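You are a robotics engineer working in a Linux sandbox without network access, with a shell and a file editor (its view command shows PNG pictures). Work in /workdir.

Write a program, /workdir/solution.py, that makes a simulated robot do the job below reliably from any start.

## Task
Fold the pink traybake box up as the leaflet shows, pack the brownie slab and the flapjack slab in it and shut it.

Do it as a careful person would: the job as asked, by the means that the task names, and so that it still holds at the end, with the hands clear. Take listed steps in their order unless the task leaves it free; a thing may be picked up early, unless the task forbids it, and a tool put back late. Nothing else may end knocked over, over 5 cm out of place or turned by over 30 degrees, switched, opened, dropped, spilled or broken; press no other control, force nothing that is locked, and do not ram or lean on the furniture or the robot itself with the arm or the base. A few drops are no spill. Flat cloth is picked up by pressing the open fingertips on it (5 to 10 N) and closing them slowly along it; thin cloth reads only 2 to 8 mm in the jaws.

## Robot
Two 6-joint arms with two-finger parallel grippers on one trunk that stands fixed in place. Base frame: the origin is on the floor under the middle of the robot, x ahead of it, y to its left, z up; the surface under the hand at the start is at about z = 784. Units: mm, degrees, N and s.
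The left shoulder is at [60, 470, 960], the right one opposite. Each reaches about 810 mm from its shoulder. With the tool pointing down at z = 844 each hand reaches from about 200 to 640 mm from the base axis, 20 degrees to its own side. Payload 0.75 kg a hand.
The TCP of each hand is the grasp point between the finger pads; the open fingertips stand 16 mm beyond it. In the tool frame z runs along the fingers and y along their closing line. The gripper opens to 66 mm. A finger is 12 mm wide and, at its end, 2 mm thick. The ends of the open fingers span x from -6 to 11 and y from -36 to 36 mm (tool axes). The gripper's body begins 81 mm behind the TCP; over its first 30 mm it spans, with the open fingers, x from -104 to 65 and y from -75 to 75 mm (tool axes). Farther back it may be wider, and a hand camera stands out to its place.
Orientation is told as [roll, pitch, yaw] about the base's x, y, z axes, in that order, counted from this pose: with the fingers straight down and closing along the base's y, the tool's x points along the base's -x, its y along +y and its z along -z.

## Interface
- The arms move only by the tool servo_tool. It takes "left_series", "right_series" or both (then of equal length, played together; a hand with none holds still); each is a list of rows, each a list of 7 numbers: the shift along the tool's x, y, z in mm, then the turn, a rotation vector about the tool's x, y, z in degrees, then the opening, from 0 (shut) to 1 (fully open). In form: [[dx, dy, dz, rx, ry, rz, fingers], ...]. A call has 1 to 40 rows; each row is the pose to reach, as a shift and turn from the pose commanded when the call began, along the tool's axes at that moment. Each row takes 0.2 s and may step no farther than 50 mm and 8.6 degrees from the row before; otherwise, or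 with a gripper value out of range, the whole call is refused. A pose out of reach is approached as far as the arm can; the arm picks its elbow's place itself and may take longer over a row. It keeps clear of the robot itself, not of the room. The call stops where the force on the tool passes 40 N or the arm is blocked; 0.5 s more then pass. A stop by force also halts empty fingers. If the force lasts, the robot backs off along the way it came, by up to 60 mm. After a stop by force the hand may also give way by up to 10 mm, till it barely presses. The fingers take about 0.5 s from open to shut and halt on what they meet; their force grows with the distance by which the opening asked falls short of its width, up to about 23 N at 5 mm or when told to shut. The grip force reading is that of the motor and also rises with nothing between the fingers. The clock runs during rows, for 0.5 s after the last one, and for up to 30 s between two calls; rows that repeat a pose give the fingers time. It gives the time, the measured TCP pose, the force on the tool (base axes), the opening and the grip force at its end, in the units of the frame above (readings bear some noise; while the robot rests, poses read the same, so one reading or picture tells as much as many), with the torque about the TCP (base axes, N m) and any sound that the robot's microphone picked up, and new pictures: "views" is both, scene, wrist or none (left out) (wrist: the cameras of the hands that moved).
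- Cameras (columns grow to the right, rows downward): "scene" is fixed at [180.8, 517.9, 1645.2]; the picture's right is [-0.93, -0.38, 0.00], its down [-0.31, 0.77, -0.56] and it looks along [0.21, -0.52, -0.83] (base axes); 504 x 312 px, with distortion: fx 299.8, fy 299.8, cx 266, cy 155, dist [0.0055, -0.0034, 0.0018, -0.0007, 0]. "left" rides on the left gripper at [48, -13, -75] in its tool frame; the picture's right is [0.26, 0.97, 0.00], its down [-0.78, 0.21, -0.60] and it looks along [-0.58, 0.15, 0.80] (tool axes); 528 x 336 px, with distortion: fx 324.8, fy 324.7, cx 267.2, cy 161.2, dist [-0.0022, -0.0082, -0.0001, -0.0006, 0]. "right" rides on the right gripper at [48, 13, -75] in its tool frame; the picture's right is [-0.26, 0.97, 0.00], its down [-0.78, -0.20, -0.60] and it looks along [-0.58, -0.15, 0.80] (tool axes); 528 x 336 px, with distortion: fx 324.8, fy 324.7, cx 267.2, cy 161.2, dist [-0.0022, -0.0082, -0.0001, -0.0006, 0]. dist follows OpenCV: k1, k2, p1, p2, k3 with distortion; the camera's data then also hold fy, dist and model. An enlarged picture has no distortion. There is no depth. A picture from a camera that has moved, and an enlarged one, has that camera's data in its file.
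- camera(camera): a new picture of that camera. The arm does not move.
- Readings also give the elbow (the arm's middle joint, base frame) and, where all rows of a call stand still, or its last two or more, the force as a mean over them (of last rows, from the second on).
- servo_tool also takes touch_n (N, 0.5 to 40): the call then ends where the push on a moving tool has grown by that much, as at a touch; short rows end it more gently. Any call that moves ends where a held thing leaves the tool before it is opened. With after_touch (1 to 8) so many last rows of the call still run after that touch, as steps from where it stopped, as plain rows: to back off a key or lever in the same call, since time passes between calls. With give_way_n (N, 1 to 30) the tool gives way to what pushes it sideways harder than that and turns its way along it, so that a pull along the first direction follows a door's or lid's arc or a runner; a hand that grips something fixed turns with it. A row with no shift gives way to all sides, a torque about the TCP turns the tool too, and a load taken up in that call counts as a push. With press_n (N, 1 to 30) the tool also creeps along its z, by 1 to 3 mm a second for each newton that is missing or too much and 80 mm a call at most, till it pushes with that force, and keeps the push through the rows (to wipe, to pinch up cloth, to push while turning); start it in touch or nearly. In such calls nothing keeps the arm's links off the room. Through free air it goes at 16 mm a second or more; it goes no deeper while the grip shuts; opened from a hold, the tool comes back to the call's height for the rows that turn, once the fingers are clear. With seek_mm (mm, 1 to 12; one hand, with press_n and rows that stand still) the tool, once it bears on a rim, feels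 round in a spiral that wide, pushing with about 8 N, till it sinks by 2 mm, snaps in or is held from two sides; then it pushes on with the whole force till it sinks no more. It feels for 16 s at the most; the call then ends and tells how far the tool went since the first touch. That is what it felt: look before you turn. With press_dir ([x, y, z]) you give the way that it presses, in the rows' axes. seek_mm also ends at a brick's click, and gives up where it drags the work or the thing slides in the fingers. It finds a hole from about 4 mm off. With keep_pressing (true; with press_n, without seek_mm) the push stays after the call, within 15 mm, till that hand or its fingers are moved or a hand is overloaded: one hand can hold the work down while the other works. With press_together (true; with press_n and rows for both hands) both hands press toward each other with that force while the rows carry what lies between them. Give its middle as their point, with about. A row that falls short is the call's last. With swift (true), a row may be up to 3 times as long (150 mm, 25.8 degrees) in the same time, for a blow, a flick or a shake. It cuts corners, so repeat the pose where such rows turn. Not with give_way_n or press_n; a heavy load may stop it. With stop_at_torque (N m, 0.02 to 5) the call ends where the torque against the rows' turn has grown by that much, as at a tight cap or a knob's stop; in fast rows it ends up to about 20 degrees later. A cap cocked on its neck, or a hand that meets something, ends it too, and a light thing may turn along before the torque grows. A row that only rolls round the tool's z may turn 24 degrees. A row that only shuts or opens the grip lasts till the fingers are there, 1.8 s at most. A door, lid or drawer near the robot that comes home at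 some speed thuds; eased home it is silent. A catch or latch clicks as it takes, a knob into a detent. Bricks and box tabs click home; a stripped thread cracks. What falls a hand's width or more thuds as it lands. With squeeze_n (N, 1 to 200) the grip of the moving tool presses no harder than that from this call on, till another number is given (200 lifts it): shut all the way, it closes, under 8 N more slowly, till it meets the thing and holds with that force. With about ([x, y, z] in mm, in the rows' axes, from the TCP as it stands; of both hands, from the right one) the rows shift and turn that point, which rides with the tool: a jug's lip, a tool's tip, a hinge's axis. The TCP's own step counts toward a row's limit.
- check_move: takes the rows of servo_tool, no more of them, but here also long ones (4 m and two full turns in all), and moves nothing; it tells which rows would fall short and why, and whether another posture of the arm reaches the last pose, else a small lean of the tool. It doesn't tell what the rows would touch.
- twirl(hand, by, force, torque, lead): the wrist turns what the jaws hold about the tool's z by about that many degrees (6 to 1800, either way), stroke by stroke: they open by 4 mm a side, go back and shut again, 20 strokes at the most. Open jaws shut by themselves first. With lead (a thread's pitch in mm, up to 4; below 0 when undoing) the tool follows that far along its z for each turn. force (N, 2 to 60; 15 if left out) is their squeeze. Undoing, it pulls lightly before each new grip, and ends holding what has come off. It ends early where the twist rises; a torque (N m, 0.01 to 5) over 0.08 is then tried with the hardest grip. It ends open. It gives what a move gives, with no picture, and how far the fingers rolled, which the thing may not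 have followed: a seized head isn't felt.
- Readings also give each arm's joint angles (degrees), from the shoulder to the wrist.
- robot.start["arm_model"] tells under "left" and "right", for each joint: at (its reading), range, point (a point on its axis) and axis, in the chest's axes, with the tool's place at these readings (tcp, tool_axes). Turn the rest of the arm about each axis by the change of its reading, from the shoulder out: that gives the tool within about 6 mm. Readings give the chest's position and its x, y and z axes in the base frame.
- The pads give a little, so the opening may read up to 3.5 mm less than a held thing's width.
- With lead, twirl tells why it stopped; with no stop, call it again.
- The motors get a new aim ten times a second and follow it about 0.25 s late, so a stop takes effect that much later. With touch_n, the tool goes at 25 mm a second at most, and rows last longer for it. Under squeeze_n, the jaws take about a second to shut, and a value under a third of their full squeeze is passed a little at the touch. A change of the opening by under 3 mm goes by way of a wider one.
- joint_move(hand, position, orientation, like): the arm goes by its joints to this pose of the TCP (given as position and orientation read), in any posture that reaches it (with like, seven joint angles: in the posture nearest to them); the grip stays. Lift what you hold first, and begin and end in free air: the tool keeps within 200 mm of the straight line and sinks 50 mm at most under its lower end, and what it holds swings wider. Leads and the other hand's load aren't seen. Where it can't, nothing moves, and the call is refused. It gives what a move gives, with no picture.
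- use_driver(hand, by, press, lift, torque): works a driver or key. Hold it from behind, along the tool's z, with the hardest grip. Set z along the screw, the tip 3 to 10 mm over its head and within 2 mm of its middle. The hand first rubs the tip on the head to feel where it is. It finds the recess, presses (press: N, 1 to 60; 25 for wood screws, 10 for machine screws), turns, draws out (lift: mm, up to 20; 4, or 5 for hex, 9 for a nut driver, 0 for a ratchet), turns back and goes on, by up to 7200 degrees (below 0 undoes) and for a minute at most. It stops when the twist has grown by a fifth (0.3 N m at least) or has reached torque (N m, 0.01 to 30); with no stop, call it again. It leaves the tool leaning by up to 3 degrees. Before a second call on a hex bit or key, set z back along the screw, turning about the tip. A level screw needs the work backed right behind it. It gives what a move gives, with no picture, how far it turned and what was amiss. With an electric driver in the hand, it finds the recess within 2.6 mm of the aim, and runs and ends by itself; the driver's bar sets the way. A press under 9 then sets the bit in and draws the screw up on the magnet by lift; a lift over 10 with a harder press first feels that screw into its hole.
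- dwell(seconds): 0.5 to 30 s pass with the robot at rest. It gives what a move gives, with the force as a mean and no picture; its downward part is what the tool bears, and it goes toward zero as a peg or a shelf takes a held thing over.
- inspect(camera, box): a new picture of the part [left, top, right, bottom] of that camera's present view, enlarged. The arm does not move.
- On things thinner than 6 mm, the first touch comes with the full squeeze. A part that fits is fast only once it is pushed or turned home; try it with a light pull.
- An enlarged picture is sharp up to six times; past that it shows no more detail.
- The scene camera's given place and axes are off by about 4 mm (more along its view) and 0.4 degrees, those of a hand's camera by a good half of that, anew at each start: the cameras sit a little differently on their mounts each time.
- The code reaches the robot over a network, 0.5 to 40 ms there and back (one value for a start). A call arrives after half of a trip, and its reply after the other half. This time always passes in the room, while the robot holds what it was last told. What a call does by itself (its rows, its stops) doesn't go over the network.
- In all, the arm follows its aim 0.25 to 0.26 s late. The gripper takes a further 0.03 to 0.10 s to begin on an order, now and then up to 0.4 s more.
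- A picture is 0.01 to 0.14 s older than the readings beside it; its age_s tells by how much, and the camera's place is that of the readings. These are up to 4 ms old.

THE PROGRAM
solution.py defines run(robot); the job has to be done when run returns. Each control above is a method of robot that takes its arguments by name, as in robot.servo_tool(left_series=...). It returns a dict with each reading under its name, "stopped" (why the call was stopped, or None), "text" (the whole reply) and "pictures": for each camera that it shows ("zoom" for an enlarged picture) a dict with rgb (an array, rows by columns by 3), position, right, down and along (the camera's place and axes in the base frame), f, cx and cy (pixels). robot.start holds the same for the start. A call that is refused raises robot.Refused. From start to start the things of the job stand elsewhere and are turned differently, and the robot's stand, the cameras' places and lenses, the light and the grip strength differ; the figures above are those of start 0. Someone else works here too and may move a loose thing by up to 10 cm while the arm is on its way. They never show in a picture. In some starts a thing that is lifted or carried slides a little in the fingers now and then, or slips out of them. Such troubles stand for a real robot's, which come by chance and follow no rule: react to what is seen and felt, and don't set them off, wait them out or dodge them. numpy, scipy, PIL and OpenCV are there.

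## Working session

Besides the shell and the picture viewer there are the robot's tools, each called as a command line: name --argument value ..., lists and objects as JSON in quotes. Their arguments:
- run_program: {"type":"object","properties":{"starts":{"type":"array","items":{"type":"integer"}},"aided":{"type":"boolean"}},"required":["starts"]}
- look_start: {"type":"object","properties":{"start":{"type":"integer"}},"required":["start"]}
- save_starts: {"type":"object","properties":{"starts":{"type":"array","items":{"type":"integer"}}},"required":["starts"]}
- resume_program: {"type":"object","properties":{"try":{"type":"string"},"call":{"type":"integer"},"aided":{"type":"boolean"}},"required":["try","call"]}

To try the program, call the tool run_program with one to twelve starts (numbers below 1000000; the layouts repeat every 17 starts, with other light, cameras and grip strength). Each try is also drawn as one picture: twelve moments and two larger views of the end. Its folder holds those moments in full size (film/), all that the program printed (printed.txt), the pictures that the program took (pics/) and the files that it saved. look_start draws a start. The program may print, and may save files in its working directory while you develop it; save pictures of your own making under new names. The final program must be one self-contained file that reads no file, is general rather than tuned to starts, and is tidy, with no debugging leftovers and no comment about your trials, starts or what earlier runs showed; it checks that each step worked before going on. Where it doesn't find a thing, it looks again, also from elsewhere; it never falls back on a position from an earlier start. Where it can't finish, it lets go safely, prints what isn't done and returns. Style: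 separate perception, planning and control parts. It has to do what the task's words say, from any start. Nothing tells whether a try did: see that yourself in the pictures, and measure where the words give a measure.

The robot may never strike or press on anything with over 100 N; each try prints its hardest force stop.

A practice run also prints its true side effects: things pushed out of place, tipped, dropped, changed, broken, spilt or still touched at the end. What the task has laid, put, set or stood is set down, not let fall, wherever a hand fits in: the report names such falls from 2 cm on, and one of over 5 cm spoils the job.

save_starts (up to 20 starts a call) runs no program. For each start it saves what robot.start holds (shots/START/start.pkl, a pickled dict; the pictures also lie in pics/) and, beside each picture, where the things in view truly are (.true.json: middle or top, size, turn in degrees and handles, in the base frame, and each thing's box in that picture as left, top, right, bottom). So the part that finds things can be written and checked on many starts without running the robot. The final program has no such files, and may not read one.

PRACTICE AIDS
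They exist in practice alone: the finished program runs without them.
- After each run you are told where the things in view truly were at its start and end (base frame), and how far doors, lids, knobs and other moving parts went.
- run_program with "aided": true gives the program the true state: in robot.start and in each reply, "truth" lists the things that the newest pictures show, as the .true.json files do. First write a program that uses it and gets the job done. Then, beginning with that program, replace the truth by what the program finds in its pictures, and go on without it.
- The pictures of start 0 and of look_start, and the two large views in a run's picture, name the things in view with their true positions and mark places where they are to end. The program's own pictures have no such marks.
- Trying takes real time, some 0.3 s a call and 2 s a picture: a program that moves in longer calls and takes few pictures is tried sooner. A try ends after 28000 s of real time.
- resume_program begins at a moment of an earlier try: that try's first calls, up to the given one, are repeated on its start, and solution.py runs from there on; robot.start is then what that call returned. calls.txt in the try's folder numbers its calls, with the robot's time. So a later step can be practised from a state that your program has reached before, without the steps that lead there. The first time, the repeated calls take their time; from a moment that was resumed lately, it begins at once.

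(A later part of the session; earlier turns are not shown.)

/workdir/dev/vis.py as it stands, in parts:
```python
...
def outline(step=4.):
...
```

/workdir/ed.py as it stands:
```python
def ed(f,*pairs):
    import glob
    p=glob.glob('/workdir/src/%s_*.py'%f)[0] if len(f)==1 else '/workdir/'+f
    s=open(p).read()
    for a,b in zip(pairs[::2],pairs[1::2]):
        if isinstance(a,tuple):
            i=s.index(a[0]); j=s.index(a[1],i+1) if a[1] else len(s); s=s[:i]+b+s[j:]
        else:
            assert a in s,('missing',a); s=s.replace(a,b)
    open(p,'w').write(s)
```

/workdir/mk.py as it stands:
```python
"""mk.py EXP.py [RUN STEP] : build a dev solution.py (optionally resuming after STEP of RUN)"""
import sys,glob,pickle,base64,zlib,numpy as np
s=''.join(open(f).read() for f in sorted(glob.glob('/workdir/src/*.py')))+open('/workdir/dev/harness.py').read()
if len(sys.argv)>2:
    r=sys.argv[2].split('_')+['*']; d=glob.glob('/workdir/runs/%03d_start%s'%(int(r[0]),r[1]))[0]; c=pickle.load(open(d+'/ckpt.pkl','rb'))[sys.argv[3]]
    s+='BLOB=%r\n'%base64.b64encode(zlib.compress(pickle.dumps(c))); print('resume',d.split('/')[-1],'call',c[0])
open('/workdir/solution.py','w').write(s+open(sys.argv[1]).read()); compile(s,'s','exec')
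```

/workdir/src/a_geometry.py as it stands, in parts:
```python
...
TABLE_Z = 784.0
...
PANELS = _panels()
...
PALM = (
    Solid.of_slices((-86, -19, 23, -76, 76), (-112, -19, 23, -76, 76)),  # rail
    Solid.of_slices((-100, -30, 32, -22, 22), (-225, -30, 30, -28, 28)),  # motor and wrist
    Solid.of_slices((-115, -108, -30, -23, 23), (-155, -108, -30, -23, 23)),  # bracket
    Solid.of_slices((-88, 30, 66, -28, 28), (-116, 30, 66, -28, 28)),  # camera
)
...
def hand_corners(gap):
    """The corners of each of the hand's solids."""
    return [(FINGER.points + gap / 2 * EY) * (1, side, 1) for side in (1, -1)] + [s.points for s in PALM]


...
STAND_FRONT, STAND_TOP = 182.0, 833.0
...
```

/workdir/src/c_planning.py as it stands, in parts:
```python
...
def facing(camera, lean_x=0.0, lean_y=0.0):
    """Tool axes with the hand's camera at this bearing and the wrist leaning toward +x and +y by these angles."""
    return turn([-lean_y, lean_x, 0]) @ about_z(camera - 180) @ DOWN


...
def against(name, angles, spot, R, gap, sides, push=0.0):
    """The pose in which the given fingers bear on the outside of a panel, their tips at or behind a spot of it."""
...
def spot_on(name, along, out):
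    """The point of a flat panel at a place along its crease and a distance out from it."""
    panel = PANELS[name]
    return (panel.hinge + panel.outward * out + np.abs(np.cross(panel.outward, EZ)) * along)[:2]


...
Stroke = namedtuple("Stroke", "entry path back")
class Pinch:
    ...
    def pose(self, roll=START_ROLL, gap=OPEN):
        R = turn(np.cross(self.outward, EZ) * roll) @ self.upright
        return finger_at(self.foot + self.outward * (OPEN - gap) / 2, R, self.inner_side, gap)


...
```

```bash
cd /workdir && python3 - <<'E'
from ed import ed
ed('c','def ear_fold(','''def ear_nudge(name):
    """The shut fingertips set a back ear square again, so that the back wall can rise behind it."""
    wall, sx = PANELS[name].parent, np.sign(PANELS[name].outline[0, 0])
    path = [against(name, {wall: 90, name: angle}, spot_on(name, 104 * sx, 44), facing(180, 0, 32), 0.0, [1, -1], push)
            for angle, push in ((50, 0), (80, 0.5), (99, 1))]
    return Stroke(path[:1], path[1:], path[:1])


def ear_fold(''','''    corners = np.vstack(hand_corners(pose.gap)) @ pose.R.T + pose.p
    return min(595''','''    palm = np.vstack([solid.points for solid in PALM]) @ pose.R.T + pose.p
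    return min(595''','''160 - abs(q[5]),
               np.maximum(corners[:, 0] - STAND_FRONT, corners[:, 2] - STAND_TOP).min() - 10)''','''160 - abs(q[5]), palm[:, 2].min() - TABLE_Z - 20,
               np.maximum(palm[:, 0] - STAND_FRONT, palm[:, 2] - STAND_TOP).min() - 10)''')
ed('e','ear_fold(name, self.angles, 104)','ear_nudge(name)')
E
python3 mk.py dev/x1.py; (for n in 0 1 2 3 4 5 6 7 8; do echo "L$n"; python3 dry.py $n survey square_up | grep -v ==;  python3 dry.py $n pack | grep -v '==\|S=-\?[012]$\|settle'; done > /tmp/o1 &  for n in 9 10 12 13 14 15 16; do echo "L$n"; python3 dry.py $n survey square_up | grep -v ==;  python3 dry.py $n pack | grep -v '==\|S=-\?[012]$\|settle'; done > /tmp/o2; python3 dry.py 11 | sed -n '/raise_back/,$p' >> /tmp/o2; wait); cat /tmp/o1 /tmp/o2 | sed 's/pack.pack_slab.//' | tr '\n' ';' | sed 's/;L/\nL/g; s/  */ /g'
```

```text
L0
L1; set_down r:FR=2 r:WT=2
L2; set_down r:FR=2 r:WT=2
L3; hover r.leaflet=-79; pick_up r.leaflet=-98; pick_up r.leaflet=-107; pick_up r.leaflet=-97; set_down r.leaflet=-87
L4; hover r.leaflet=-4; pick_up r.leaflet=-23; pick_up r.leaflet=-33; pick_up r.leaflet=-33; set_down r.leaflet=-23
L5; bring_to/drag/hold r.q4=9; square_up/bring_to/drag r.q4=9; set_down r:FR=2 r:WT=2
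L6; set_down r:FR=2 r:WT=2
L7; bring_to/drag/hold r.q4=10; square_up/bring_to/drag r.q4=10; set_down r:FR=2 r:WT=2
L8; set_down r:FR=2 r:WT=2
L9; hover r.leaflet=-23; pick_up r.leaflet=-42; pick_up r.leaflet=-51; pick_up r.leaflet=-42; set_down r.leaflet=-32; set_down r:FR=2 r:WT=2
L10; bring_to/drag/hold r.q4=14; square_up/bring_to/drag r.q4=13; pick_up r.platform=12; set_down r:FR=2 r:WT=2
L12; bring_to/drag/hold r.palmz=7; square_up/bring_to/drag r.palmz=7; pick_up r:FR=-1 r:WT=-1; pick_up r:FR=-12 r:WT=-12 r:IW=-6 r:NFE=-4; pick_up r:FR=-2 r:WT=-2; set_down r:FR=2 r:WT=2
L13; hover r.leaflet=-1; pick_up r.leaflet=-21; pick_up r.leaflet=-30; pick_up r.leaflet=-21; set_down r.leaflet=-11; set_down r:FR=2 r:WT=2; set_down r:FR=2 r:WT=2 r:FS=3; pack_slab/set_down/rise r:FR=2 r:WT=2 r:FS=3
L14; bring_to/drag/hold r.q4=14; square_up/bring_to/drag r.q4=14; pick_up r.leaflet=-13; pick_up r.leaflet=-22; pick_up r.leaflet=-12; set_down r.leaflet=-3
L15; hover r.leaflet=-9; pick_up r.leaflet=-29; pick_up r.leaflet=-38; pick_up r.leaflet=-32; set_down r.leaflet=-22; set_down r:FR=2 r:WT=2
L16; survey l.q4=8; survey l.q4=8; hover r.leaflet=-59; pick_up r.leaflet=-79; pick_up r.leaflet=-88 r.palmz=6; pick_up r.palmz=6 r.leaflet=-77; set_down r.leaflet=-67; set_down r.leaflet=-7 r.palmz=6; set_down r.palmz=6 r.leaflet=-11; pack_slab/set_down/rise r.palmz=6 r.leaflet=-11; pick_up r.leaflet=-10; pick_up r.leaflet=-19; pick_up r.leaflet=-14; set_down r.leaflet=-5;== raise_back 0 t739; raise_back/grip_wall r:NFE=-1;== shut 0 t814; shut/lower_lid l.palmz=16; shut/lower_lid/settle l.palmz=16; shut/lower_lid l.palmz=16 r:FR=0;== back_off 0 t873;== end 0 t887;
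```

```bash
cd /workdir && ls && wc -l src/*.py dev/*.py
```

```text
__pycache__
design.py
dev
dry.py
ed.py
geo.py
lv.py
mk.py
mk.sh
mont.py
o.sh
pics
pv.py
runs
shots
solution.py
src
src_v1
st.py
start0
   326 src/a_geometry.py
   368 src/b_perception.py
   357 src/c_planning.py
   220 src/d_control.py
   544 src/e_job.py
    61 dev/arm.py
     1 dev/cal.py
    76 dev/ctl.py
    17 dev/e1.py
    17 dev/e2.py
    22 dev/e3.py
    23 dev/e4.py
    19 dev/e5.py
    20 dev/e6.py
    20 dev/e7.py
    13 dev/e8.py
   142 dev/harness.py
    48 dev/kin.py
    15 dev/off.py
     1 dev/state.py
    40 dev/t2.py
    60 dev/vis.py
    24 dev/x.py
     1 dev/x1.py
  2435 total
```

```bash
cd /workdir && cat src/a_geometry.py
```

```text
"""Fold the pink traybake box, pack the brownie and the flapjack in it and shut it.

The file has four parts: geometry (box, hand and arm models), perception (finding
things and calibrating the arms from pictures), planning (hand paths in the box's
frame) and control (running the paths, and the job with its checks).

Box frame: origin on the table under the middle of the base, Y toward the lid,
X toward the far side wall, Z up. Units are mm, degrees, N and s.
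"""
import re
from collections import namedtuple
from itertools import product

import cv2
import numpy as np
from scipy import ndimage
from scipy.optimize import least_squares
from scipy.spatial import ConvexHull

# =============================================================================
# Geometry
# =============================================================================

TABLE_Z = 784.0
TABLE_FRICTION = 0.35
HANDS = ("left", "right")
OTHER = {"left": "right", "right": "left"}
EX, EY, EZ = np.eye(3)


def vec(*values):
    return np.array(values, float)


def unit(v):
    return np.asarray(v, float) / np.linalg.norm(v)


def units(rows):
    return rows / (np.linalg.norm(rows, axis=-1, keepdims=True) + 1e-12)


def sin(degrees):
    return np.sin(np.radians(degrees))


def cos(degrees):
    return np.cos(np.radians(degrees))


def bearing(x, y):
    return np.degrees(np.arctan2(y, x))


def wrap(degrees, period=360.0):
    return (degrees + period / 2) % period - period / 2


def turn(rotation_vector):
    """Rotation matrix of a rotation vector in degrees."""
    return cv2.Rodrigues(np.radians(np.asarray(rotation_vector, float)))[0]


def turn_of(matrix):
    """Rotation vector, in degrees, of a rotation matrix."""
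    axis = vec(matrix[2, 1] - matrix[1, 2], matrix[0, 2] - matrix[2, 0], matrix[1, 0] - matrix[0, 1]) / 2
    size = np.linalg.norm(axis)
    return axis * bearing((np.trace(matrix) - 1) / 2, size) / max(size, 1e-12)


def about_y(degrees):
    c, s = cos(degrees), sin(degrees)
    return np.array([[c, 0, s], [0, 1, 0], [-s, 0, c]])


def about_z(degrees):
    c, s = cos(degrees), sin(degrees)
    return np.array([[c, -s, 0], [s, c, 0], [0, 0, 1]])


class Frame(namedtuple("Frame", "p R")):
    """A rigid placement: origin p and axes R (as columns)."""

    @staticmethod
    def on_table(x, y, yaw):
        return Frame(vec(x, y, TABLE_Z), about_z(yaw))

    @property
    def yaw(self):
        return bearing(self.R[0, 0], self.R[1, 0])

    def out(self, points):
        return np.asarray(points, float) @ self.R.T + self.p

    def into(self, points):
        return (np.asarray(points, float) - self.p) @ self.R

    def times(self, other):
        return Frame(self.out(other.p), self.R @ other.R)

    def inverse(self):
        return Frame(-self.p @ self.R, self.R.T)


# ---- the box ----------------------------------------------------------------

CARD = 2.8
SIDES = {"near": -1, "far": 1}
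Panel = namedtuple("Panel", "parent hinge outward outline")


def _panels():
    """The blank's panels as they lie flat, each after the panel that it hangs on."""
    def across(*half):
        return np.array(list(half) + [(-x, y) for x, y in half[::-1]], float)

    def strip(parent, y, *half):
        return Panel(parent, vec(0, y, CARD / 2), np.sign(y) * EY, across(*half))

    panels = {
        "base": Panel(None, None, None, across((81.5, -76.5), (81.5, 76.5))),
        "front wall": strip("base", -76.5, (83.1, -76.5), (83.1, -135.6)),
        "wall top": strip("front wall", -135.6, (78.7, -135.6), (78.7, -142.5)),
        "inner wall": strip("wall top", -142.5, (78.7, -142.5), (75.6, -198.1), (62, -198.1), (60, -201.1),
                            (29, -201.1), (27, -198.1)),
        "back wall": strip("base", 76.5, (81.4, 76.5), (81.4, 135.6)),
        "lid": strip("back wall", 135.6, (77.7, 135.6), (77.7, 278.7)),
        "flap": strip("lid", 278.7, (72.2, 278.7), (60.5, 328.3)),
    }
    ear = np.array([(84.5, 73.2), (138.8, 73.2), (138.8, 112.3), (129, 132.3), (84.5, 132.3)])
    wall = np.array([(81.5, -73.4), (140.7, -73.4), (140.7, 73.4), (81.5, 73.4)])
    wing = np.array([(77.7, 141.9), (91.5, 146.7), (104.7, 157.6), (117.3, 174.7), (128.3, 197.8),
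                     (128.3, 251), (77.7, 270.7)])
    for side, sx in SIDES.items():
        panels[f"{side} side"] = Panel("base", vec(81.5 * sx, 0, CARD / 2), sx * EX, wall * (sx, 1))
        panels[f"{side} wing"] = Panel("lid", vec(77 * sx, 0, CARD / 2), sx * EX, wing * (sx, 1))
        for end, sy in (("front", -1), ("back", 1)):
            panels[f"{side} {end} ear"] = Panel(f"{side} side", vec(0, 73.2 * sy, CARD / 2), sy * EY, ear * (sx, sy))
    return panels


PANELS = _panels()
CREASES = list(PANELS)[1:]
FRONT = ("front wall", "wall top", "inner wall")
BACK = ("back wall", "lid", "flap")
Box = namedtuple("Box", "frame angles")


def hangs_on(name, crease):
    return name is not None and (name == crease or hangs_on(PANELS[name].parent, crease))


def slope(name, angles):
    """By how much a panel is turned by its own crease and the parallel ones that it hangs on."""
    return sum(angle for crease, angle in angles.items() if hangs_on(name, crease))


def panel_frames(angles):
    """For each panel, the frame that takes its points from the flat blank to the folded box."""
    frames = {"base": Frame(np.zeros(3), np.eye(3))}
    for name, panel in PANELS.items():
        if panel.parent:
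            R = turn(np.cross(panel.outward, EZ) * angles.get(name, 0.0))
            frames[name] = frames[panel.parent].times(Frame(panel.hinge - R @ panel.hinge, R))
    return frames


def lifted(points, z):
    return np.column_stack([points, np.full(len(points), z)])


def rim_points(outline, step):
    """Points about `step` apart round a polygon."""
    return np.vstack([np.linspace(a, b, int(np.linalg.norm(b - a) / step) + 1, endpoint=False)
                      for a, b in zip(outline, np.roll(outline, -1, 0))])


def box_corners(angles):
    return np.vstack([frame.out(lifted(PANELS[name].outline, 0)) for name, frame in panel_frames(angles).items()])


def rest_angle(held_at):
    """Where a crease springs back to after it has been held at an angle for some seconds."""
    return 0.64 * max(0.0, held_at - 12)


SLABS = ("brownie", "flapjack")
SLAB = vec(46, 110, 18)  # a slab's frame lies on the table, with Y along its length
SLAB_CORNERS = np.array([(1, 1, 0), (-1, 1, 0), (-1, -1, 0), (1, -1, 0)]) * SLAB / 2
BAND = 50.0  # length of the paper band round its middle

# ---- the hand ---------------------------------------------------------------

OPEN = 66.0
TIP = vec(2.5, 0, 16)  # the point midway between the fingertips, in the tool frame
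DOWN = np.diag([-1.0, 1.0, -1.0])


class Solid:
    """A convex body."""

    def __init__(self, points):
        self.points = np.array(points, float)
        self.planes = np.unique(ConvexHull(self.points).equations.round(6), axis=0)

    @staticmethod
    def of_slices(*slices):
        """From rectangles (z, x from, x to, y from, y to)."""
        return Solid([(x, y, z) for z, x0, x1, y0, y1 in slices for x in (x0, x1) for y in (y0, y1)])

    def distance(self, points):
        """A lower bound of each point's distance; negative inside."""
        return (points @ self.planes[:, :3].T + self.planes[:, 3]).max(-1)


# In tool axes, from TIP; the finger is the one on the +y side, with the jaws shut.
FINGER = Solid.of_slices((0, -5.2, 5.2, 0, 2.3), (-58, -23, 26, 5, 27), (-72, -27, 28, 6, 30), (-90, -19, 19, 6, 30))
PALM = (
    Solid.of_slices((-86, -19, 23, -76, 76), (-112, -19, 23, -76, 76)),  # rail
    Solid.of_slices((-100, -30, 32, -22, 22), (-225, -30, 30, -28, 28)),  # motor and wrist
    Solid.of_slices((-115, -108, -30, -23, 23), (-155, -108, -30, -23, 23)),  # bracket
    Solid.of_slices((-88, 30, 66, -28, 28), (-116, 30, 66, -28, 28)),  # camera
)


def finger_distance(points, gap, side):
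    """Distance from one finger (side +1 or -1) of points given in the hand's frame."""
    return FINGER.distance(points * (1, side, 1) - gap / 2 * EY)


def hand_distance(points, gap):
    return np.min([finger_distance(points, gap, side) for side in (1, -1)] + [s.distance(points) for s in PALM], 0)


def hand_corners(gap):
    """The corners of each of the hand's solids."""
    return [(FINGER.points + gap / 2 * EY) * (1, side, 1) for side in (1, -1)] + [s.points for s in PALM]


# ---- the arms ---------------------------------------------------------------

SHOULDER = {"left": vec(60, 470, 960), "right": vec(60, -470, 960)}
MIRROR = {"left": -1, "right": 1}
UPPER_ARM, FOREARM, WRIST_TO_TCP = vec(59.55, 0, 300), 300.0, 199.7
JOINT_RANGE = np.array([[-175, 175], [-104, 70], [24, 178], [-172, 172], [-103, 124], [-172, 172.0]])
STAND_FRONT, STAND_TOP = 182.0, 833.0
Chain = namedtuple("Chain", "points axes tool")


def chain(hand, q):
    """A point on each joint's axis, the axes, and the tool's frame."""
    s, shoulder = MIRROR[hand], SHOULDER[hand]
    R0 = about_z(s * q[0])
    R1 = R0 @ about_y(q[1])
    R2 = R1 @ about_y(q[2])
    R3 = R2 @ about_z(s * q[3])
    R = R3 @ about_y(q[4]) @ about_z(s * q[5])
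    elbow = shoulder + R1 @ UPPER_ARM
    wrist = elbow + FOREARM * R2[:, 2]
    return Chain(np.array([shoulder, shoulder, elbow, wrist, wrist, wrist]),
                 np.array([s * EZ, R0[:, 1], R0[:, 1], s * R2[:, 2], R3[:, 1], s * R[:, 2]]),
                 Frame(wrist + WRIST_TO_TCP * R[:, 2], R))


def joints_for(hand, tool):
    """Joint angles, elbow up and wrist bent down, for a tool frame; the arm is straight where it is too far."""
    s = MIRROR[hand]
    w = tool.p - WRIST_TO_TCP * tool.R[:, 2] - SHOULDER[hand]
    upper, crank = np.linalg.norm(UPPER_ARM), bearing(UPPER_ARM[2], UPPER_ARM[0])
    bend = np.degrees(np.arccos(np.clip((w @ w - upper ** 2 - FOREARM ** 2) / (2 * upper * FOREARM), -1, 1)))
    swing = bearing(w[0], w[1])
    lift = bearing(w[2], np.hypot(w[0], w[1])) - bearing(upper + FOREARM * cos(bend), FOREARM * sin(bend))
    M = (about_z(swing) @ about_y(lift + bend)).T @ tool.R
    return vec(s * swing, lift - crank, bend + crank, s * bearing(M[0, 2], M[1, 2]),
               bearing(M[2, 2], np.hypot(M[0, 2], M[1, 2])), s * bearing(-M[2, 0], M[2, 1]))


def gravity_levers(links):
    """Gravity's torque on each joint per unit of weight out along the upper arm, forearm, tool z and tool x."""
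    points, axes, tool = links
    arms = np.array([(points[2] - points[1]) / FOREARM, (points[3] - points[2]) / FOREARM, tool.R[:, 2], tool.R[:, 0]])
    levers = np.outer(axes[:, 1], arms[:, 0]) - np.outer(axes[:, 0], arms[:, 1])
    levers[2:, 0] = levers[3:, 1] = 0
    return levers


class ArmModel:
    """Tells from the joint readings where the fingertips and the hand's camera truly are."""

    # Unknowns: joint offsets, camera shift and tilt, stand shift and tilt, flex under weight, link lengths.
    OFFSET, CAMERA_SHIFT, CAMERA_TILT = slice(0, 6), slice(6, 9), slice(9, 12)
    STAND_SHIFT, STAND_TILT, FLEX, LENGTH = slice(12, 15), slice(15, 17), slice(17, 21), slice(21, 23)
    USUAL = np.r_[np.zeros(17), 0, 0.3, 0, 0, -1.5, -0.7]
    SPREAD = np.r_[[1.5] * 3, [3] * 3, [2.3] * 3, [0.25] * 3, 4, 4, 2, 0.7, 0.7, 0.7, 0.7, 0.4, 0.4, 2, 2]

    def __init__(self, hand, errors=USUAL):
        self.hand, self.errors = hand, np.array(errors)
        s = MIRROR[hand]
        right, along = unit([-0.2559 * s, 0.9667, 0]), unit([-0.5767, -0.15266 * s, 0.8025])
        mount = Frame(vec(47.7, 12.65 * s, -74.8), np.column_stack([right, np.cross(along, right), along]))
        self.mount = Frame(errors[self.CAMERA_SHIFT] - TIP, turn(errors[self.CAMERA_TILT])).times(mount)
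        tilt = turn([*errors[self.STAND_TILT], 0])
        self.stand = Frame(SHOULDER[hand] - tilt @ SHOULDER[hand] + errors[self.STAND_SHIFT], tilt)

    def tips(self, q):
        levers = gravity_levers(chain(self.hand, q))
        load = np.r_[levers[1:3] @ (1, 0.5, 0.15, 0), levers[3:5, 2]]
        points, _, tool = chain(self.hand, q + self.errors[self.OFFSET] + np.r_[0, self.errors[self.FLEX] * load, 0])
        longer = self.errors[self.LENGTH] @ (points[2:4] - points[1:3]) / FOREARM
        return self.stand.times(Frame(tool.out(TIP) + longer, tool.R))

    def camera(self, q):
        return self.tips(q).times(self.mount)

    def readings_for(self, tips):
        """The joint readings at which the fingertips are truly at this frame."""
        aim = Frame(tips.p - tips.R @ TIP - 15 * unit(tips.p - SHOULDER[self.hand]), tips.R)
        for _ in range(4):
            got = self.tips(joints_for(self.hand, aim))
            aim = Frame(aim.p + tips.p - got.p, tips.R @ got.R.T @ aim.R)
        return joints_for(self.hand, aim)


def reachable(model, tips):
    q = model.readings_for(tips)
    return bool(np.all(q > JOINT_RANGE[:, 0]) and np.all(q < JOINT_RANGE[:, 1]))
```

```bash
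cd /workdir && cat src/b_perception.py
```

```text
# =============================================================================
# Perception
# =============================================================================

def ramp(values, zero, one):
    return np.clip((values - zero) / (one - zero), 0, 1)


class Camera:
    def __init__(self, data, frame):
        self.frame, self.size = frame, vec(*data["rgb"].shape[1::-1])
        self.focal, self.centre = vec(data["f"], data.get("fy", data["f"])), vec(data["cx"], data["cy"])
        self.distortion = data.get("dist", np.zeros(5))

    def project(self, points):
        local = self.frame.into(points)
        x, y = np.moveaxis(np.clip(local[..., :2] / np.maximum(local[..., 2:], 1e-3), -1.6, 1.6), -1, 0)
        k1, k2, p1, p2, k3 = self.distortion
        r = x * x + y * y
        scale = 1 + r * (k1 + r * (k2 + r * k3))
        return np.stack([x * scale + 2 * p1 * x * y + p2 * (r + 2 * x * x),
                         y * scale + p1 * (r + 2 * y * y) + 2 * p2 * x * y], -1) * self.focal + self.centre

    def pixel_size(self, point):
        return np.linalg.norm(point - self.frame.p) / self.focal[0]


class Picture(Camera):
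    """A picture with its camera's frame, its colours relative to white, and where the dark robot hides things."""

    def __init__(self, data, frame, doubt):
        """`doubt` tells by how much the camera may be off, in mm and in degrees about its PIVOT."""
        super().__init__(data, frame)
        self.doubt = doubt
        rgb = cv2.GaussianBlur(data["rgb"].astype("float32"), (0, 0), 0.6) + 6
        red, blue, self.light = np.log(rgb[..., 0] / rgb[..., 1]), np.log(rgb[..., 2] / rgb[..., 1]), rgb.mean(2)
        grey = (np.abs(red) < 0.22) & (np.abs(blue) < 0.3) & (rgb.max(2) < 250)
        grey &= self.light >= np.percentile(self.light[grey], 60) if grey.any() else False
        self.red, self.blue = (tint - (np.median(tint[grey]) if grey.any() else 0) for tint in (red, blue))
        pink = self.red + 1.5 * np.minimum(cv2.blur(self.blue, (3, 3)) + 0.03, 0)
        card = (pink > 0.3) & (self.light > 50)
        usual = (np.percentile(pink[card], 30), np.median(self.light[card])) if card.sum() > 300 else (0.45, 150)
        pink, shade = pink / usual[0], self.light / usual[1]
        dark = (shade < 0.72) & (cv2.blur(pink, (3, 3)) < 0.7 + 0.3 * ramp(shade, 0.6, 0.4))
        self.pink = np.clip(pink, 0, 1)
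        self.hidden = cv2.dilate(cv2.erode(dark.astype("float32"), np.ones((5, 5))), np.ones((11, 11)))


def sample(layer, pixels, outside=0.0):
    return ndimage.map_coordinates(layer, [pixels[..., 1], pixels[..., 0]], order=1, cval=outside)


def given_frame(data):
    u, _, v = np.linalg.svd(np.column_stack([data["right"], data["down"], data["along"]]))
    return Frame(vec(*data["position"]), u @ v)


PIVOT = 100 * EZ  # in a camera's axes; near the fingertips, for a hand's camera

# ---- following the box ------------------------------------------------------

def _rim_table():
    """Points along the flat panels' edges: place, the way out of the card, panel, and whether it is a cut edge."""
    slot = np.array([(26.5, -66.7), (63.3, -66.7), (63.3, -71.5), (26.5, -71.5)])
    rings = [(i, panel.outline, 1) for i, panel in enumerate(PANELS.values())] + [(0, slot * (sx, 1), -1) for sx in (1, -1)]
    rows = []
    for index, ring, solid in rings:
        name = list(PANELS)[index]
        hinged = [panel for key, panel in PANELS.items() if panel.parent and name in (key, panel.parent)]
        sense = solid * np.sign(cv2.contourArea(ring.astype("float32"), True))
        for a, b in zip(lifted(ring, 0), lifted(np.roll(ring, -1, 0), 0)):
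            length = np.linalg.norm(b - a)
            cut = all(max(abs((end - panel.hinge) @ panel.outward) for end in (a, b)) > 1 for panel in hinged)
            if length > 8:
                rows += [(a + s * unit(b - a), sense * np.cross(unit(b - a), EZ), index, cut)
                         for s in np.linspace(3, length - 3, int(length / 4))]
    return map(np.array, zip(*rows))


RIM, RIM_OUT, RIM_PANEL, RIM_CUT = _rim_table()
BORDERS = [ConvexHull(panel.outline).equations for panel in PANELS.values()]
MOVED_BY = np.array([[hangs_on(name, crease) for crease in CREASES] for name in PANELS])
Rims = namedtuple("Rims", "points across along panel")


def visible_rims(box, picture):
    """The rim points at which a picture should show the pink end, with the ways across and along the rim."""
    frames = [box.frame.times(frame) for frame in panel_frames(box.angles).values()]
    eye = picture.frame.p
    origins, axes = (np.array(part)[RIM_PANEL] for part in zip(*frames))
    normal, outward = axes[:, :, 2], np.einsum("nij,nj->ni", axes, RIM_OUT)
    middle = np.einsum("nij,nj->ni", axes, RIM + CARD / 2 * EZ) + origins
    sight = units(eye - middle)
    slant = np.sum(sight * normal, 1, keepdims=True)
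    points, along = middle + np.sign(slant) * CARD / 2 * normal, np.cross(normal, outward)
    across = np.sign(slant) * units(np.cross(along, sight))
    hidden, backed = np.zeros((2, len(points)), bool)
    for index, (frame, border) in enumerate(zip(frames, BORDERS)):
        start = frame.into(eye)
        rays = frame.into([points, points + 4 * across]) - start
        t = (CARD / 2 - start[2]) / (rays[..., 2] + 1e-9)
        outside = ((start[:2] + t[..., None] * rays[..., :2]) @ border[:, :2].T + border[:, 2]).max(-1)
        hidden |= (outside[0] < 2) & (t[0] > 0) & (t[0] < 1) & (RIM_PANEL != index)
        backed |= (outside[1] < 1) & (t[1] > 0)
    cut_shows = RIM_CUT & (2 * np.sum((middle - points) * across, 1) > max(picture.pixel_size(box.frame.p), 1.0))
    keep = ~hidden & np.where(backed, cut_shows, np.abs(slant[:, 0]) > 0.1)
    return Rims(points[keep], across[keep], along[keep], RIM_PANEL[keep])


def find_rims(picture, rims, reach):
    """Where across each rim, within `reach` mm, the pink falls off most: offset, fall, and whether the place shows."""
    step = max(0.7 * picture.pixel_size(rims.points.mean(0)), 0.45) if len(rims.points) else 1.0
    count = int(reach / step) + 4
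    offsets = np.arange(-count, count + 1) * step
    start, end, beside = picture.project(rims.points + np.array([0 * rims.along, rims.across, 1.3 * rims.along]))
    pixels = start[:, None] + offsets[:, None] * (end - start)[:, None]
    pink = np.mean([sample(picture.pink, pixels + k * (beside - start)[:, None]) for k in (-1, 0, 1)], 0)
    shows = sample(picture.hidden, pixels, 1.0) == 0
    fall, offsets = (pink[:, :-4] - pink[:, 4:]) * (shows[:, :-4] & shows[:, 4:]), offsets[2:-2]
    best = 1 + np.argmax((fall * (1 - 0.35 * (offsets / offsets[-1]) ** 2))[:, 1:-1], 1)
    before, peak, after = (fall[np.arange(len(fall)), best + k] for k in (-1, 0, 1))
    offset = offsets[best] + step / 2 * np.clip((before - after) / np.minimum(before - 2 * peak + after, -1e-6), -2, 2)
    return offset, peak * (peak >= np.maximum(before, after)), shows[:, count - 2] & shows[:, count + 2]


def support(box, pictures, crease):
    """How well the pictures bear out the rims that hang on a crease."""
    total = 0.0
    for picture in pictures:
        rims = visible_rims(box, picture)
        rims = Rims(*(part[MOVED_BY[rims.panel, CREASES.index(crease)]] for part in rims))
        offset, fall, shows = find_rims(picture, rims, 2.5)
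        total += np.sum((np.minimum(fall, 0.6) / (1 + (offset / 4) ** 2) - 0.2)[shows])
    return total


def search_angle(box, pictures, crease):
    """Tries all angles of one crease; the inner wall's takes the narrow wall top along."""
    def turned(by):
        share = 0.45 * (crease == "inner wall")
        return box._replace(angles={**box.angles, crease: box.angles[crease] + (1 - share) * by,
                                    "wall top": box.angles["wall top"] + share * by})

    now = box.angles[crease] + box.angles["wall top"] * (crease == "inner wall")
    low, high = (-3 if PANELS[crease].parent == "base" else -33), (185 if crease == "inner wall" else 125)
    turns = [by for by in np.arange(-210, 210, 3.5) if low < now + by < high or by == 0]
    return turned(max(turns, key=lambda by: support(turned(by), pictures, crease) - min(abs(by) / 10, 2)))


def search_place(box, pictures, reach):
    """Tries places and turns of the whole box within `reach` mm, on ever finer grids."""
    step = reach / 6
    while True:
        grid = np.array(list(product(range(-6, 7), range(-6, 7), [0]))) * step
        turns = np.arange(-5, 6) * step / 3.3
        scores = np.zeros((len(turns), len(grid)))
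        for picture in pictures:
            rims = visible_rims(box, picture)
            pairs = rims.points[::3] - box.frame.p + np.multiply.outer([-0.8 * step, 0.8 * step], rims.across[::3])
            for score, by in zip(scores, turns):
                pixels = picture.project(pairs[:, None] @ about_z(by).T + grid[:, None] + box.frame.p)
                inner, outer = sample(picture.pink, pixels)
                score += np.sum((inner - outer - 0.1) * (sample(picture.hidden, pixels[1], 1.0) == 0), 1)
        i, j = np.unravel_index(np.argmax(scores - np.linalg.norm(grid, axis=1) / reach), scores.shape)
        box = box._replace(frame=Frame(box.frame.p + grid[j], about_z(turns[i]) @ box.frame.R))
        if step < 4:
            return box
        step /= 2.7


Fit = namedtuple("Fit", "box covariance shown matched")


def fit(box, pictures, doubts, reaches=(7, 4, 2.5, 2.5)):
    """Moves the box, its creases and the pictures' frames till the rims lie on the edges that the pictures show.

    `doubts` are the spreads of the box's x, y and yaw and of each crease. The result tells the covariance of these
    and of each picture's shift and turn, and for each panel how many rim points showed and how many matched.
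    """
    spreads = np.concatenate([doubts] + [np.repeat(picture.doubt, 3) for picture in pictures])
    change = np.zeros(len(spreads))
    for reach in reaches:
        rows, offsets, noises, panels, shown = [], [], [], [], np.zeros(len(PANELS))
        frames = [box.frame.times(frame) for frame in panel_frames(box.angles).values()][1:]
        hinges = [(frame.out(PANELS[name].hinge), frame.R @ np.cross(PANELS[name].outward, EZ))
                  for name, frame in zip(CREASES, frames)]
        for i, picture in enumerate(pictures):
            rims = visible_rims(box, picture)
            offset, fall, shows = find_rims(picture, rims, reach)
            lever = [np.radians(np.cross(rims.points - origin, rims.across)) @ axis
                     for origin, axis in [(box.frame.p, EZ), *hinges, (picture.frame.out(PIVOT), np.eye(3))]]
            row = np.zeros((len(offset), len(spreads)))
            row[:, :len(doubts)] = np.column_stack([rims.across[:, :2], lever[0], np.transpose(lever[1:-1]) * MOVED_BY[rims.panel]])
            row[:, len(doubts) + 6 * i:][:, :6] = -np.column_stack([rims.across, lever[-1]])
            found = fall > 0.25
            rows.append(row[found]), offsets.append(offset[found]), panels.append(rims.panel[found])
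            noises.append(0.4 + 0.5 * np.linalg.norm(rims.points[found] - picture.frame.p, axis=1) / picture.focal[0])
            shown += np.bincount(rims.panel[shows | found], minlength=len(PANELS))
        rows, offsets, noises, panels = map(np.concatenate, (rows, offsets, noises, panels))
        step = np.zeros(len(spreads))
        for width in np.geomspace(reach, max(reach / 5, 0.8), 6):
            weights = 1 / noises ** 2 / (1 + ((offsets - rows @ step) / width) ** 2) ** 2
            covariance = np.linalg.inv(rows.T * weights @ rows + np.diag(spreads ** -2.0))
            step = covariance @ (rows.T * weights @ offsets - change / spreads ** 2)
        change += step
        box = Box(Frame(box.frame.p + (*step[:2], 0), about_z(step[2]) @ box.frame.R),
                  {name: box.angles[name] + by for name, by in zip(CREASES, step[3:])})
        for picture, (shift, tilt) in zip(pictures, step[len(doubts):].reshape(-1, 2, 3)):
            pivot, R = picture.frame.out(PIVOT), turn(tilt)
            picture.frame = Frame(pivot + shift - R @ pivot, R).times(picture.frame)
    matched = np.bincount(panels[np.abs(offsets - rows @ step) < 1.5 * noises], minlength=len(PANELS))
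    return Fit(box, covariance, shown, matched)


def convincing(result):
    return result.matched.sum() > max(40, 0.55 * result.shown.sum())


def follow(box, pictures, changed):
    """The box as the pictures show it, after the given creases have been worked on; None if it isn't near its place."""
    frames = [picture.frame for picture in pictures]
    doubts = np.r_[6, 6, 3, [10 if name in changed else 0.5 + 3 * (abs(box.angles[name]) > 3) for name in CREASES]]
    best = None
    for reach in (15, 130):
        for picture, frame in zip(pictures, frames):
            picture.frame = frame
        guess = search_place(box, pictures, reach)
        for crease in changed:
            guess = guess if crease == "wall top" else search_angle(guess, pictures, crease)
        result = fit(guess, pictures, doubts)
        if best is None or result.matched.sum() > 1.15 * best.matched.sum():
            best = result
        if best.matched.sum() > max(80, 0.72 * best.shown.sum()):
            break
    return best if convincing(best) else None


# ---- finding the blank and the slabs ----------------------------------------

def table_grid(step):
    """Points, by x and y, over all of the table that the arms may reach."""
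    return np.stack(np.meshgrid(np.arange(150, 800, step), np.arange(-450, 700, step), TABLE_Z, indexing="ij"), -1)[:, :, 0]


def find_blank(pictures):
    """The flat blank, wherever it lies, or None."""
    step = 6.0
    grid = table_grid(step)
    views = [(picture, picture.project(grid)) for picture in pictures]
    pink = sum((sample(picture.pink, pixels) - 0.4) * (1 - sample(picture.hidden, pixels, 1.0)) for picture, pixels in views)
    places = []
    for yaw in range(-180, 180, 4):
        shape = np.zeros((117, 117), "float32")
        for panel in PANELS.values():
            corners = lifted(panel.outline, 0) @ about_z(yaw).T
            cv2.fillPoly(shape, [np.round(corners[:, 1::-1] / step + 58).astype("int32")], 1)
        scores = cv2.filter2D(pink.astype("float32"), -1, shape, borderType=cv2.BORDER_CONSTANT)
        places.append((scores.max(), *grid.reshape(-1, 3)[scores.argmax(), :2], yaw))
    result = follow(Box(Frame.on_table(*max(places)[1:]), dict.fromkeys(CREASES, 0.0)), pictures, ())
    return result and result.box


def slab_colours(picture, name):
    """How much each pixel looks like a slab's paper band, and like its cake."""
    red, blue = cv2.blur(picture.red, (3, 3)), cv2.blur(picture.blue, (3, 3))
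    if name == "flapjack":
        return ramp(red, -0.05, -0.22), ramp(blue, -0.15, -0.38) * ramp(red, 0, 0.1)
    bright = ramp(picture.light / np.percentile(picture.light, 92), 0.45, 0.65)
    return (cv2.morphologyEx(bright * ramp(np.abs(red), 0.3, 0.18), cv2.MORPH_CLOSE, np.ones((5, 5))),
            (1 - bright) * (0.3 + 0.7 * ramp(red - blue, 0.08, 0.22)) * ramp(red + 2 * blue, 0.5, 0.3))


def slab_likeness(picture, colours, origins, R, step):
    """For slabs at these origins: how like a slab its band and its two ends look, and how unlike it the ground round it."""
    half = SLAB / 2
    x, y = (part.ravel() for part in np.meshgrid(*(np.linspace(0.7 - size, size - 0.7, int(2 * size / step)) for size in half[:2])))
    top = np.column_stack([x, y, np.full(len(x), SLAB[2])])
    ring = rim_points(np.array([(1, 1), (-1, 1), (-1, -1), (1, -1)]) * (half[:2] + step / 2), step)
    eye = (picture.frame.p - origins.mean(0)) @ R
    facing_eye = np.any((np.abs(ring) > half[:2]) & (np.sign(ring) * (eye[:2] - ring) > 0), 1)
    ring = np.column_stack([ring, SLAB[2] * ~facing_eye])
    band, cake = colours

    def mean(layer, points):
        return sample(layer, picture.project(points @ R.T + origins[:, None]), 0.5).mean(1)

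    return np.array([mean(band, top[np.abs(y) < BAND / 2]), mean(cake, top[y > BAND / 2]), mean(cake, top[y < -BAND / 2]),
                     1 - mean(cake, ring)])


def fit_slab(picture, name, slab, least=0.4):
    """Moves and turns a slab in its plane till it fits a picture; None if it doesn't."""
    colours = [cv2.GaussianBlur(layer, (0, 0), 1.0 / picture.pixel_size(slab.p)) for layer in slab_colours(picture, name)]
    shifts = np.array(list(product(range(-2, 3), range(-2, 3), [0])))
    for step in (5, 2.5, 1.2, 0.6):
        origins, turns = slab.out(shifts * step), [slab.R @ about_z(by * step) for by in range(-2, 3)]
        likeness = np.array([slab_likeness(picture, colours, origins, R, 3.0).T for R in turns])
        i, j = np.unravel_index(np.argmax(likeness @ (2, 1, 1, 1)), likeness.shape[:2])
        slab = Frame(origins[j], turns[i])
    return slab if likeness[i, j].min() > least and likeness[i, j].mean() > least + 0.2 else None


def find_slab(picture, name):
    """A slab that lies flat anywhere in a picture, or None."""
    band, cake = colours = slab_colours(picture, name)
    grid = table_grid(6.0)
    pixels = picture.project(grid + SLAB[2] * EZ)
    likely = (cv2.blur(sample(band, pixels), (5, 5)) > 0.6) & (cv2.blur(sample(cake, pixels), (19, 19)) > 0.07)
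    if not likely.any():
        return None
    origins, yaws = grid[likely], np.arange(-90, 90, 10)
    scores = np.array([slab_likeness(picture, colours, origins, about_z(yaw), 11.0).prod(0) for yaw in yaws])
    i, j = np.unravel_index(scores.argmax(), scores.shape)
    return fit_slab(picture, name, Frame(origins[j], about_z(yaws[i])), 0.55)


# ---- calibrating the arms on the flat blank ---------------------------------

View = namedtuple("View", "hand joints picture place")


def locate_camera(picture, blank, reach):
    """Moves a picture's frame till it fits the flat blank; gives the covariance of its shift and turn, or None."""
    picture.frame = blank.frame.times(search_place(blank, [picture], reach).frame.inverse()).times(picture.frame)
    result = fit(blank, [picture], np.full(3 + len(CREASES), 1e-3), (min(reach / 2, 12), 6, 4, 2.5, 2.5))
    return result.covariance[-6:, -6:] if convincing(result) else None


def calibrate(views, blanks, models):
    """The arm models and the blank's places that explain the hands' views of it best, and the views that agree."""
    count = len(ArmModel.USUAL)
    usual = np.r_[ArmModel.USUAL, ArmModel.USUAL, np.ravel([(*blank.frame.p[:2], blank.frame.yaw) for blank in blanks])]
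    spread = np.r_[ArmModel.SPREAD, ArmModel.SPREAD, [12, 12, 2] * len(blanks)]
    values = np.r_[models["left"].errors, models["right"].errors, usual[2 * count:]]
    scatter = np.diag(np.repeat([0.7, 0.18], 3) ** 2)

    def unpack(x):
        return ({hand: ArmModel(hand, x[i * count:][:count]) for i, hand in enumerate(HANDS)},
                [blank._replace(frame=Frame.on_table(*place)) for blank, place in zip(blanks, x[2 * count:].reshape(-1, 3))])

    def misses(x):
        arms, places = unpack(x)
        rows = [np.zeros(0)]
        for view, seen, weight in located:
            told, seen = arms[view.hand].camera(view.joints), places[view.place].frame.times(seen)
            rows.append(weight @ np.r_[seen.out(PIVOT) - told.out(PIVOT), turn_of(seen.R @ told.R.T)])
        return np.concatenate(rows)

    for reach in (50, 10):
        located = []
        for view in views:
            view.picture.frame = models[view.hand].camera(view.joints)
            covariance = locate_camera(view.picture, blanks[view.place], reach)
            if covariance is not None:
                located.append((view, blanks[view.place].frame.inverse().times(view.picture.frame),
                                np.linalg.inv(np.linalg.cholesky(covariance + scatter))))
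        start = misses(values)
        slopes = np.transpose([(misses(values + 0.01 * step) - start) / 0.01 for step in np.diag(spread)])
        for width in np.geomspace(20, 4, 8):
            miss = misses(values)
            sizes = np.linalg.norm(miss.reshape(-1, 6), axis=1)
            weighted = slopes.T / np.repeat(1 + (sizes / width) ** 2, 6)
            values = values - spread * np.linalg.solve(weighted @ slopes + np.eye(len(values)),
                                                       weighted @ miss + (values - usual) / spread)
        models, blanks = unpack(values)
    return models, blanks, [view for (view, _, _), size in zip(located, sizes) if size < 5]
```

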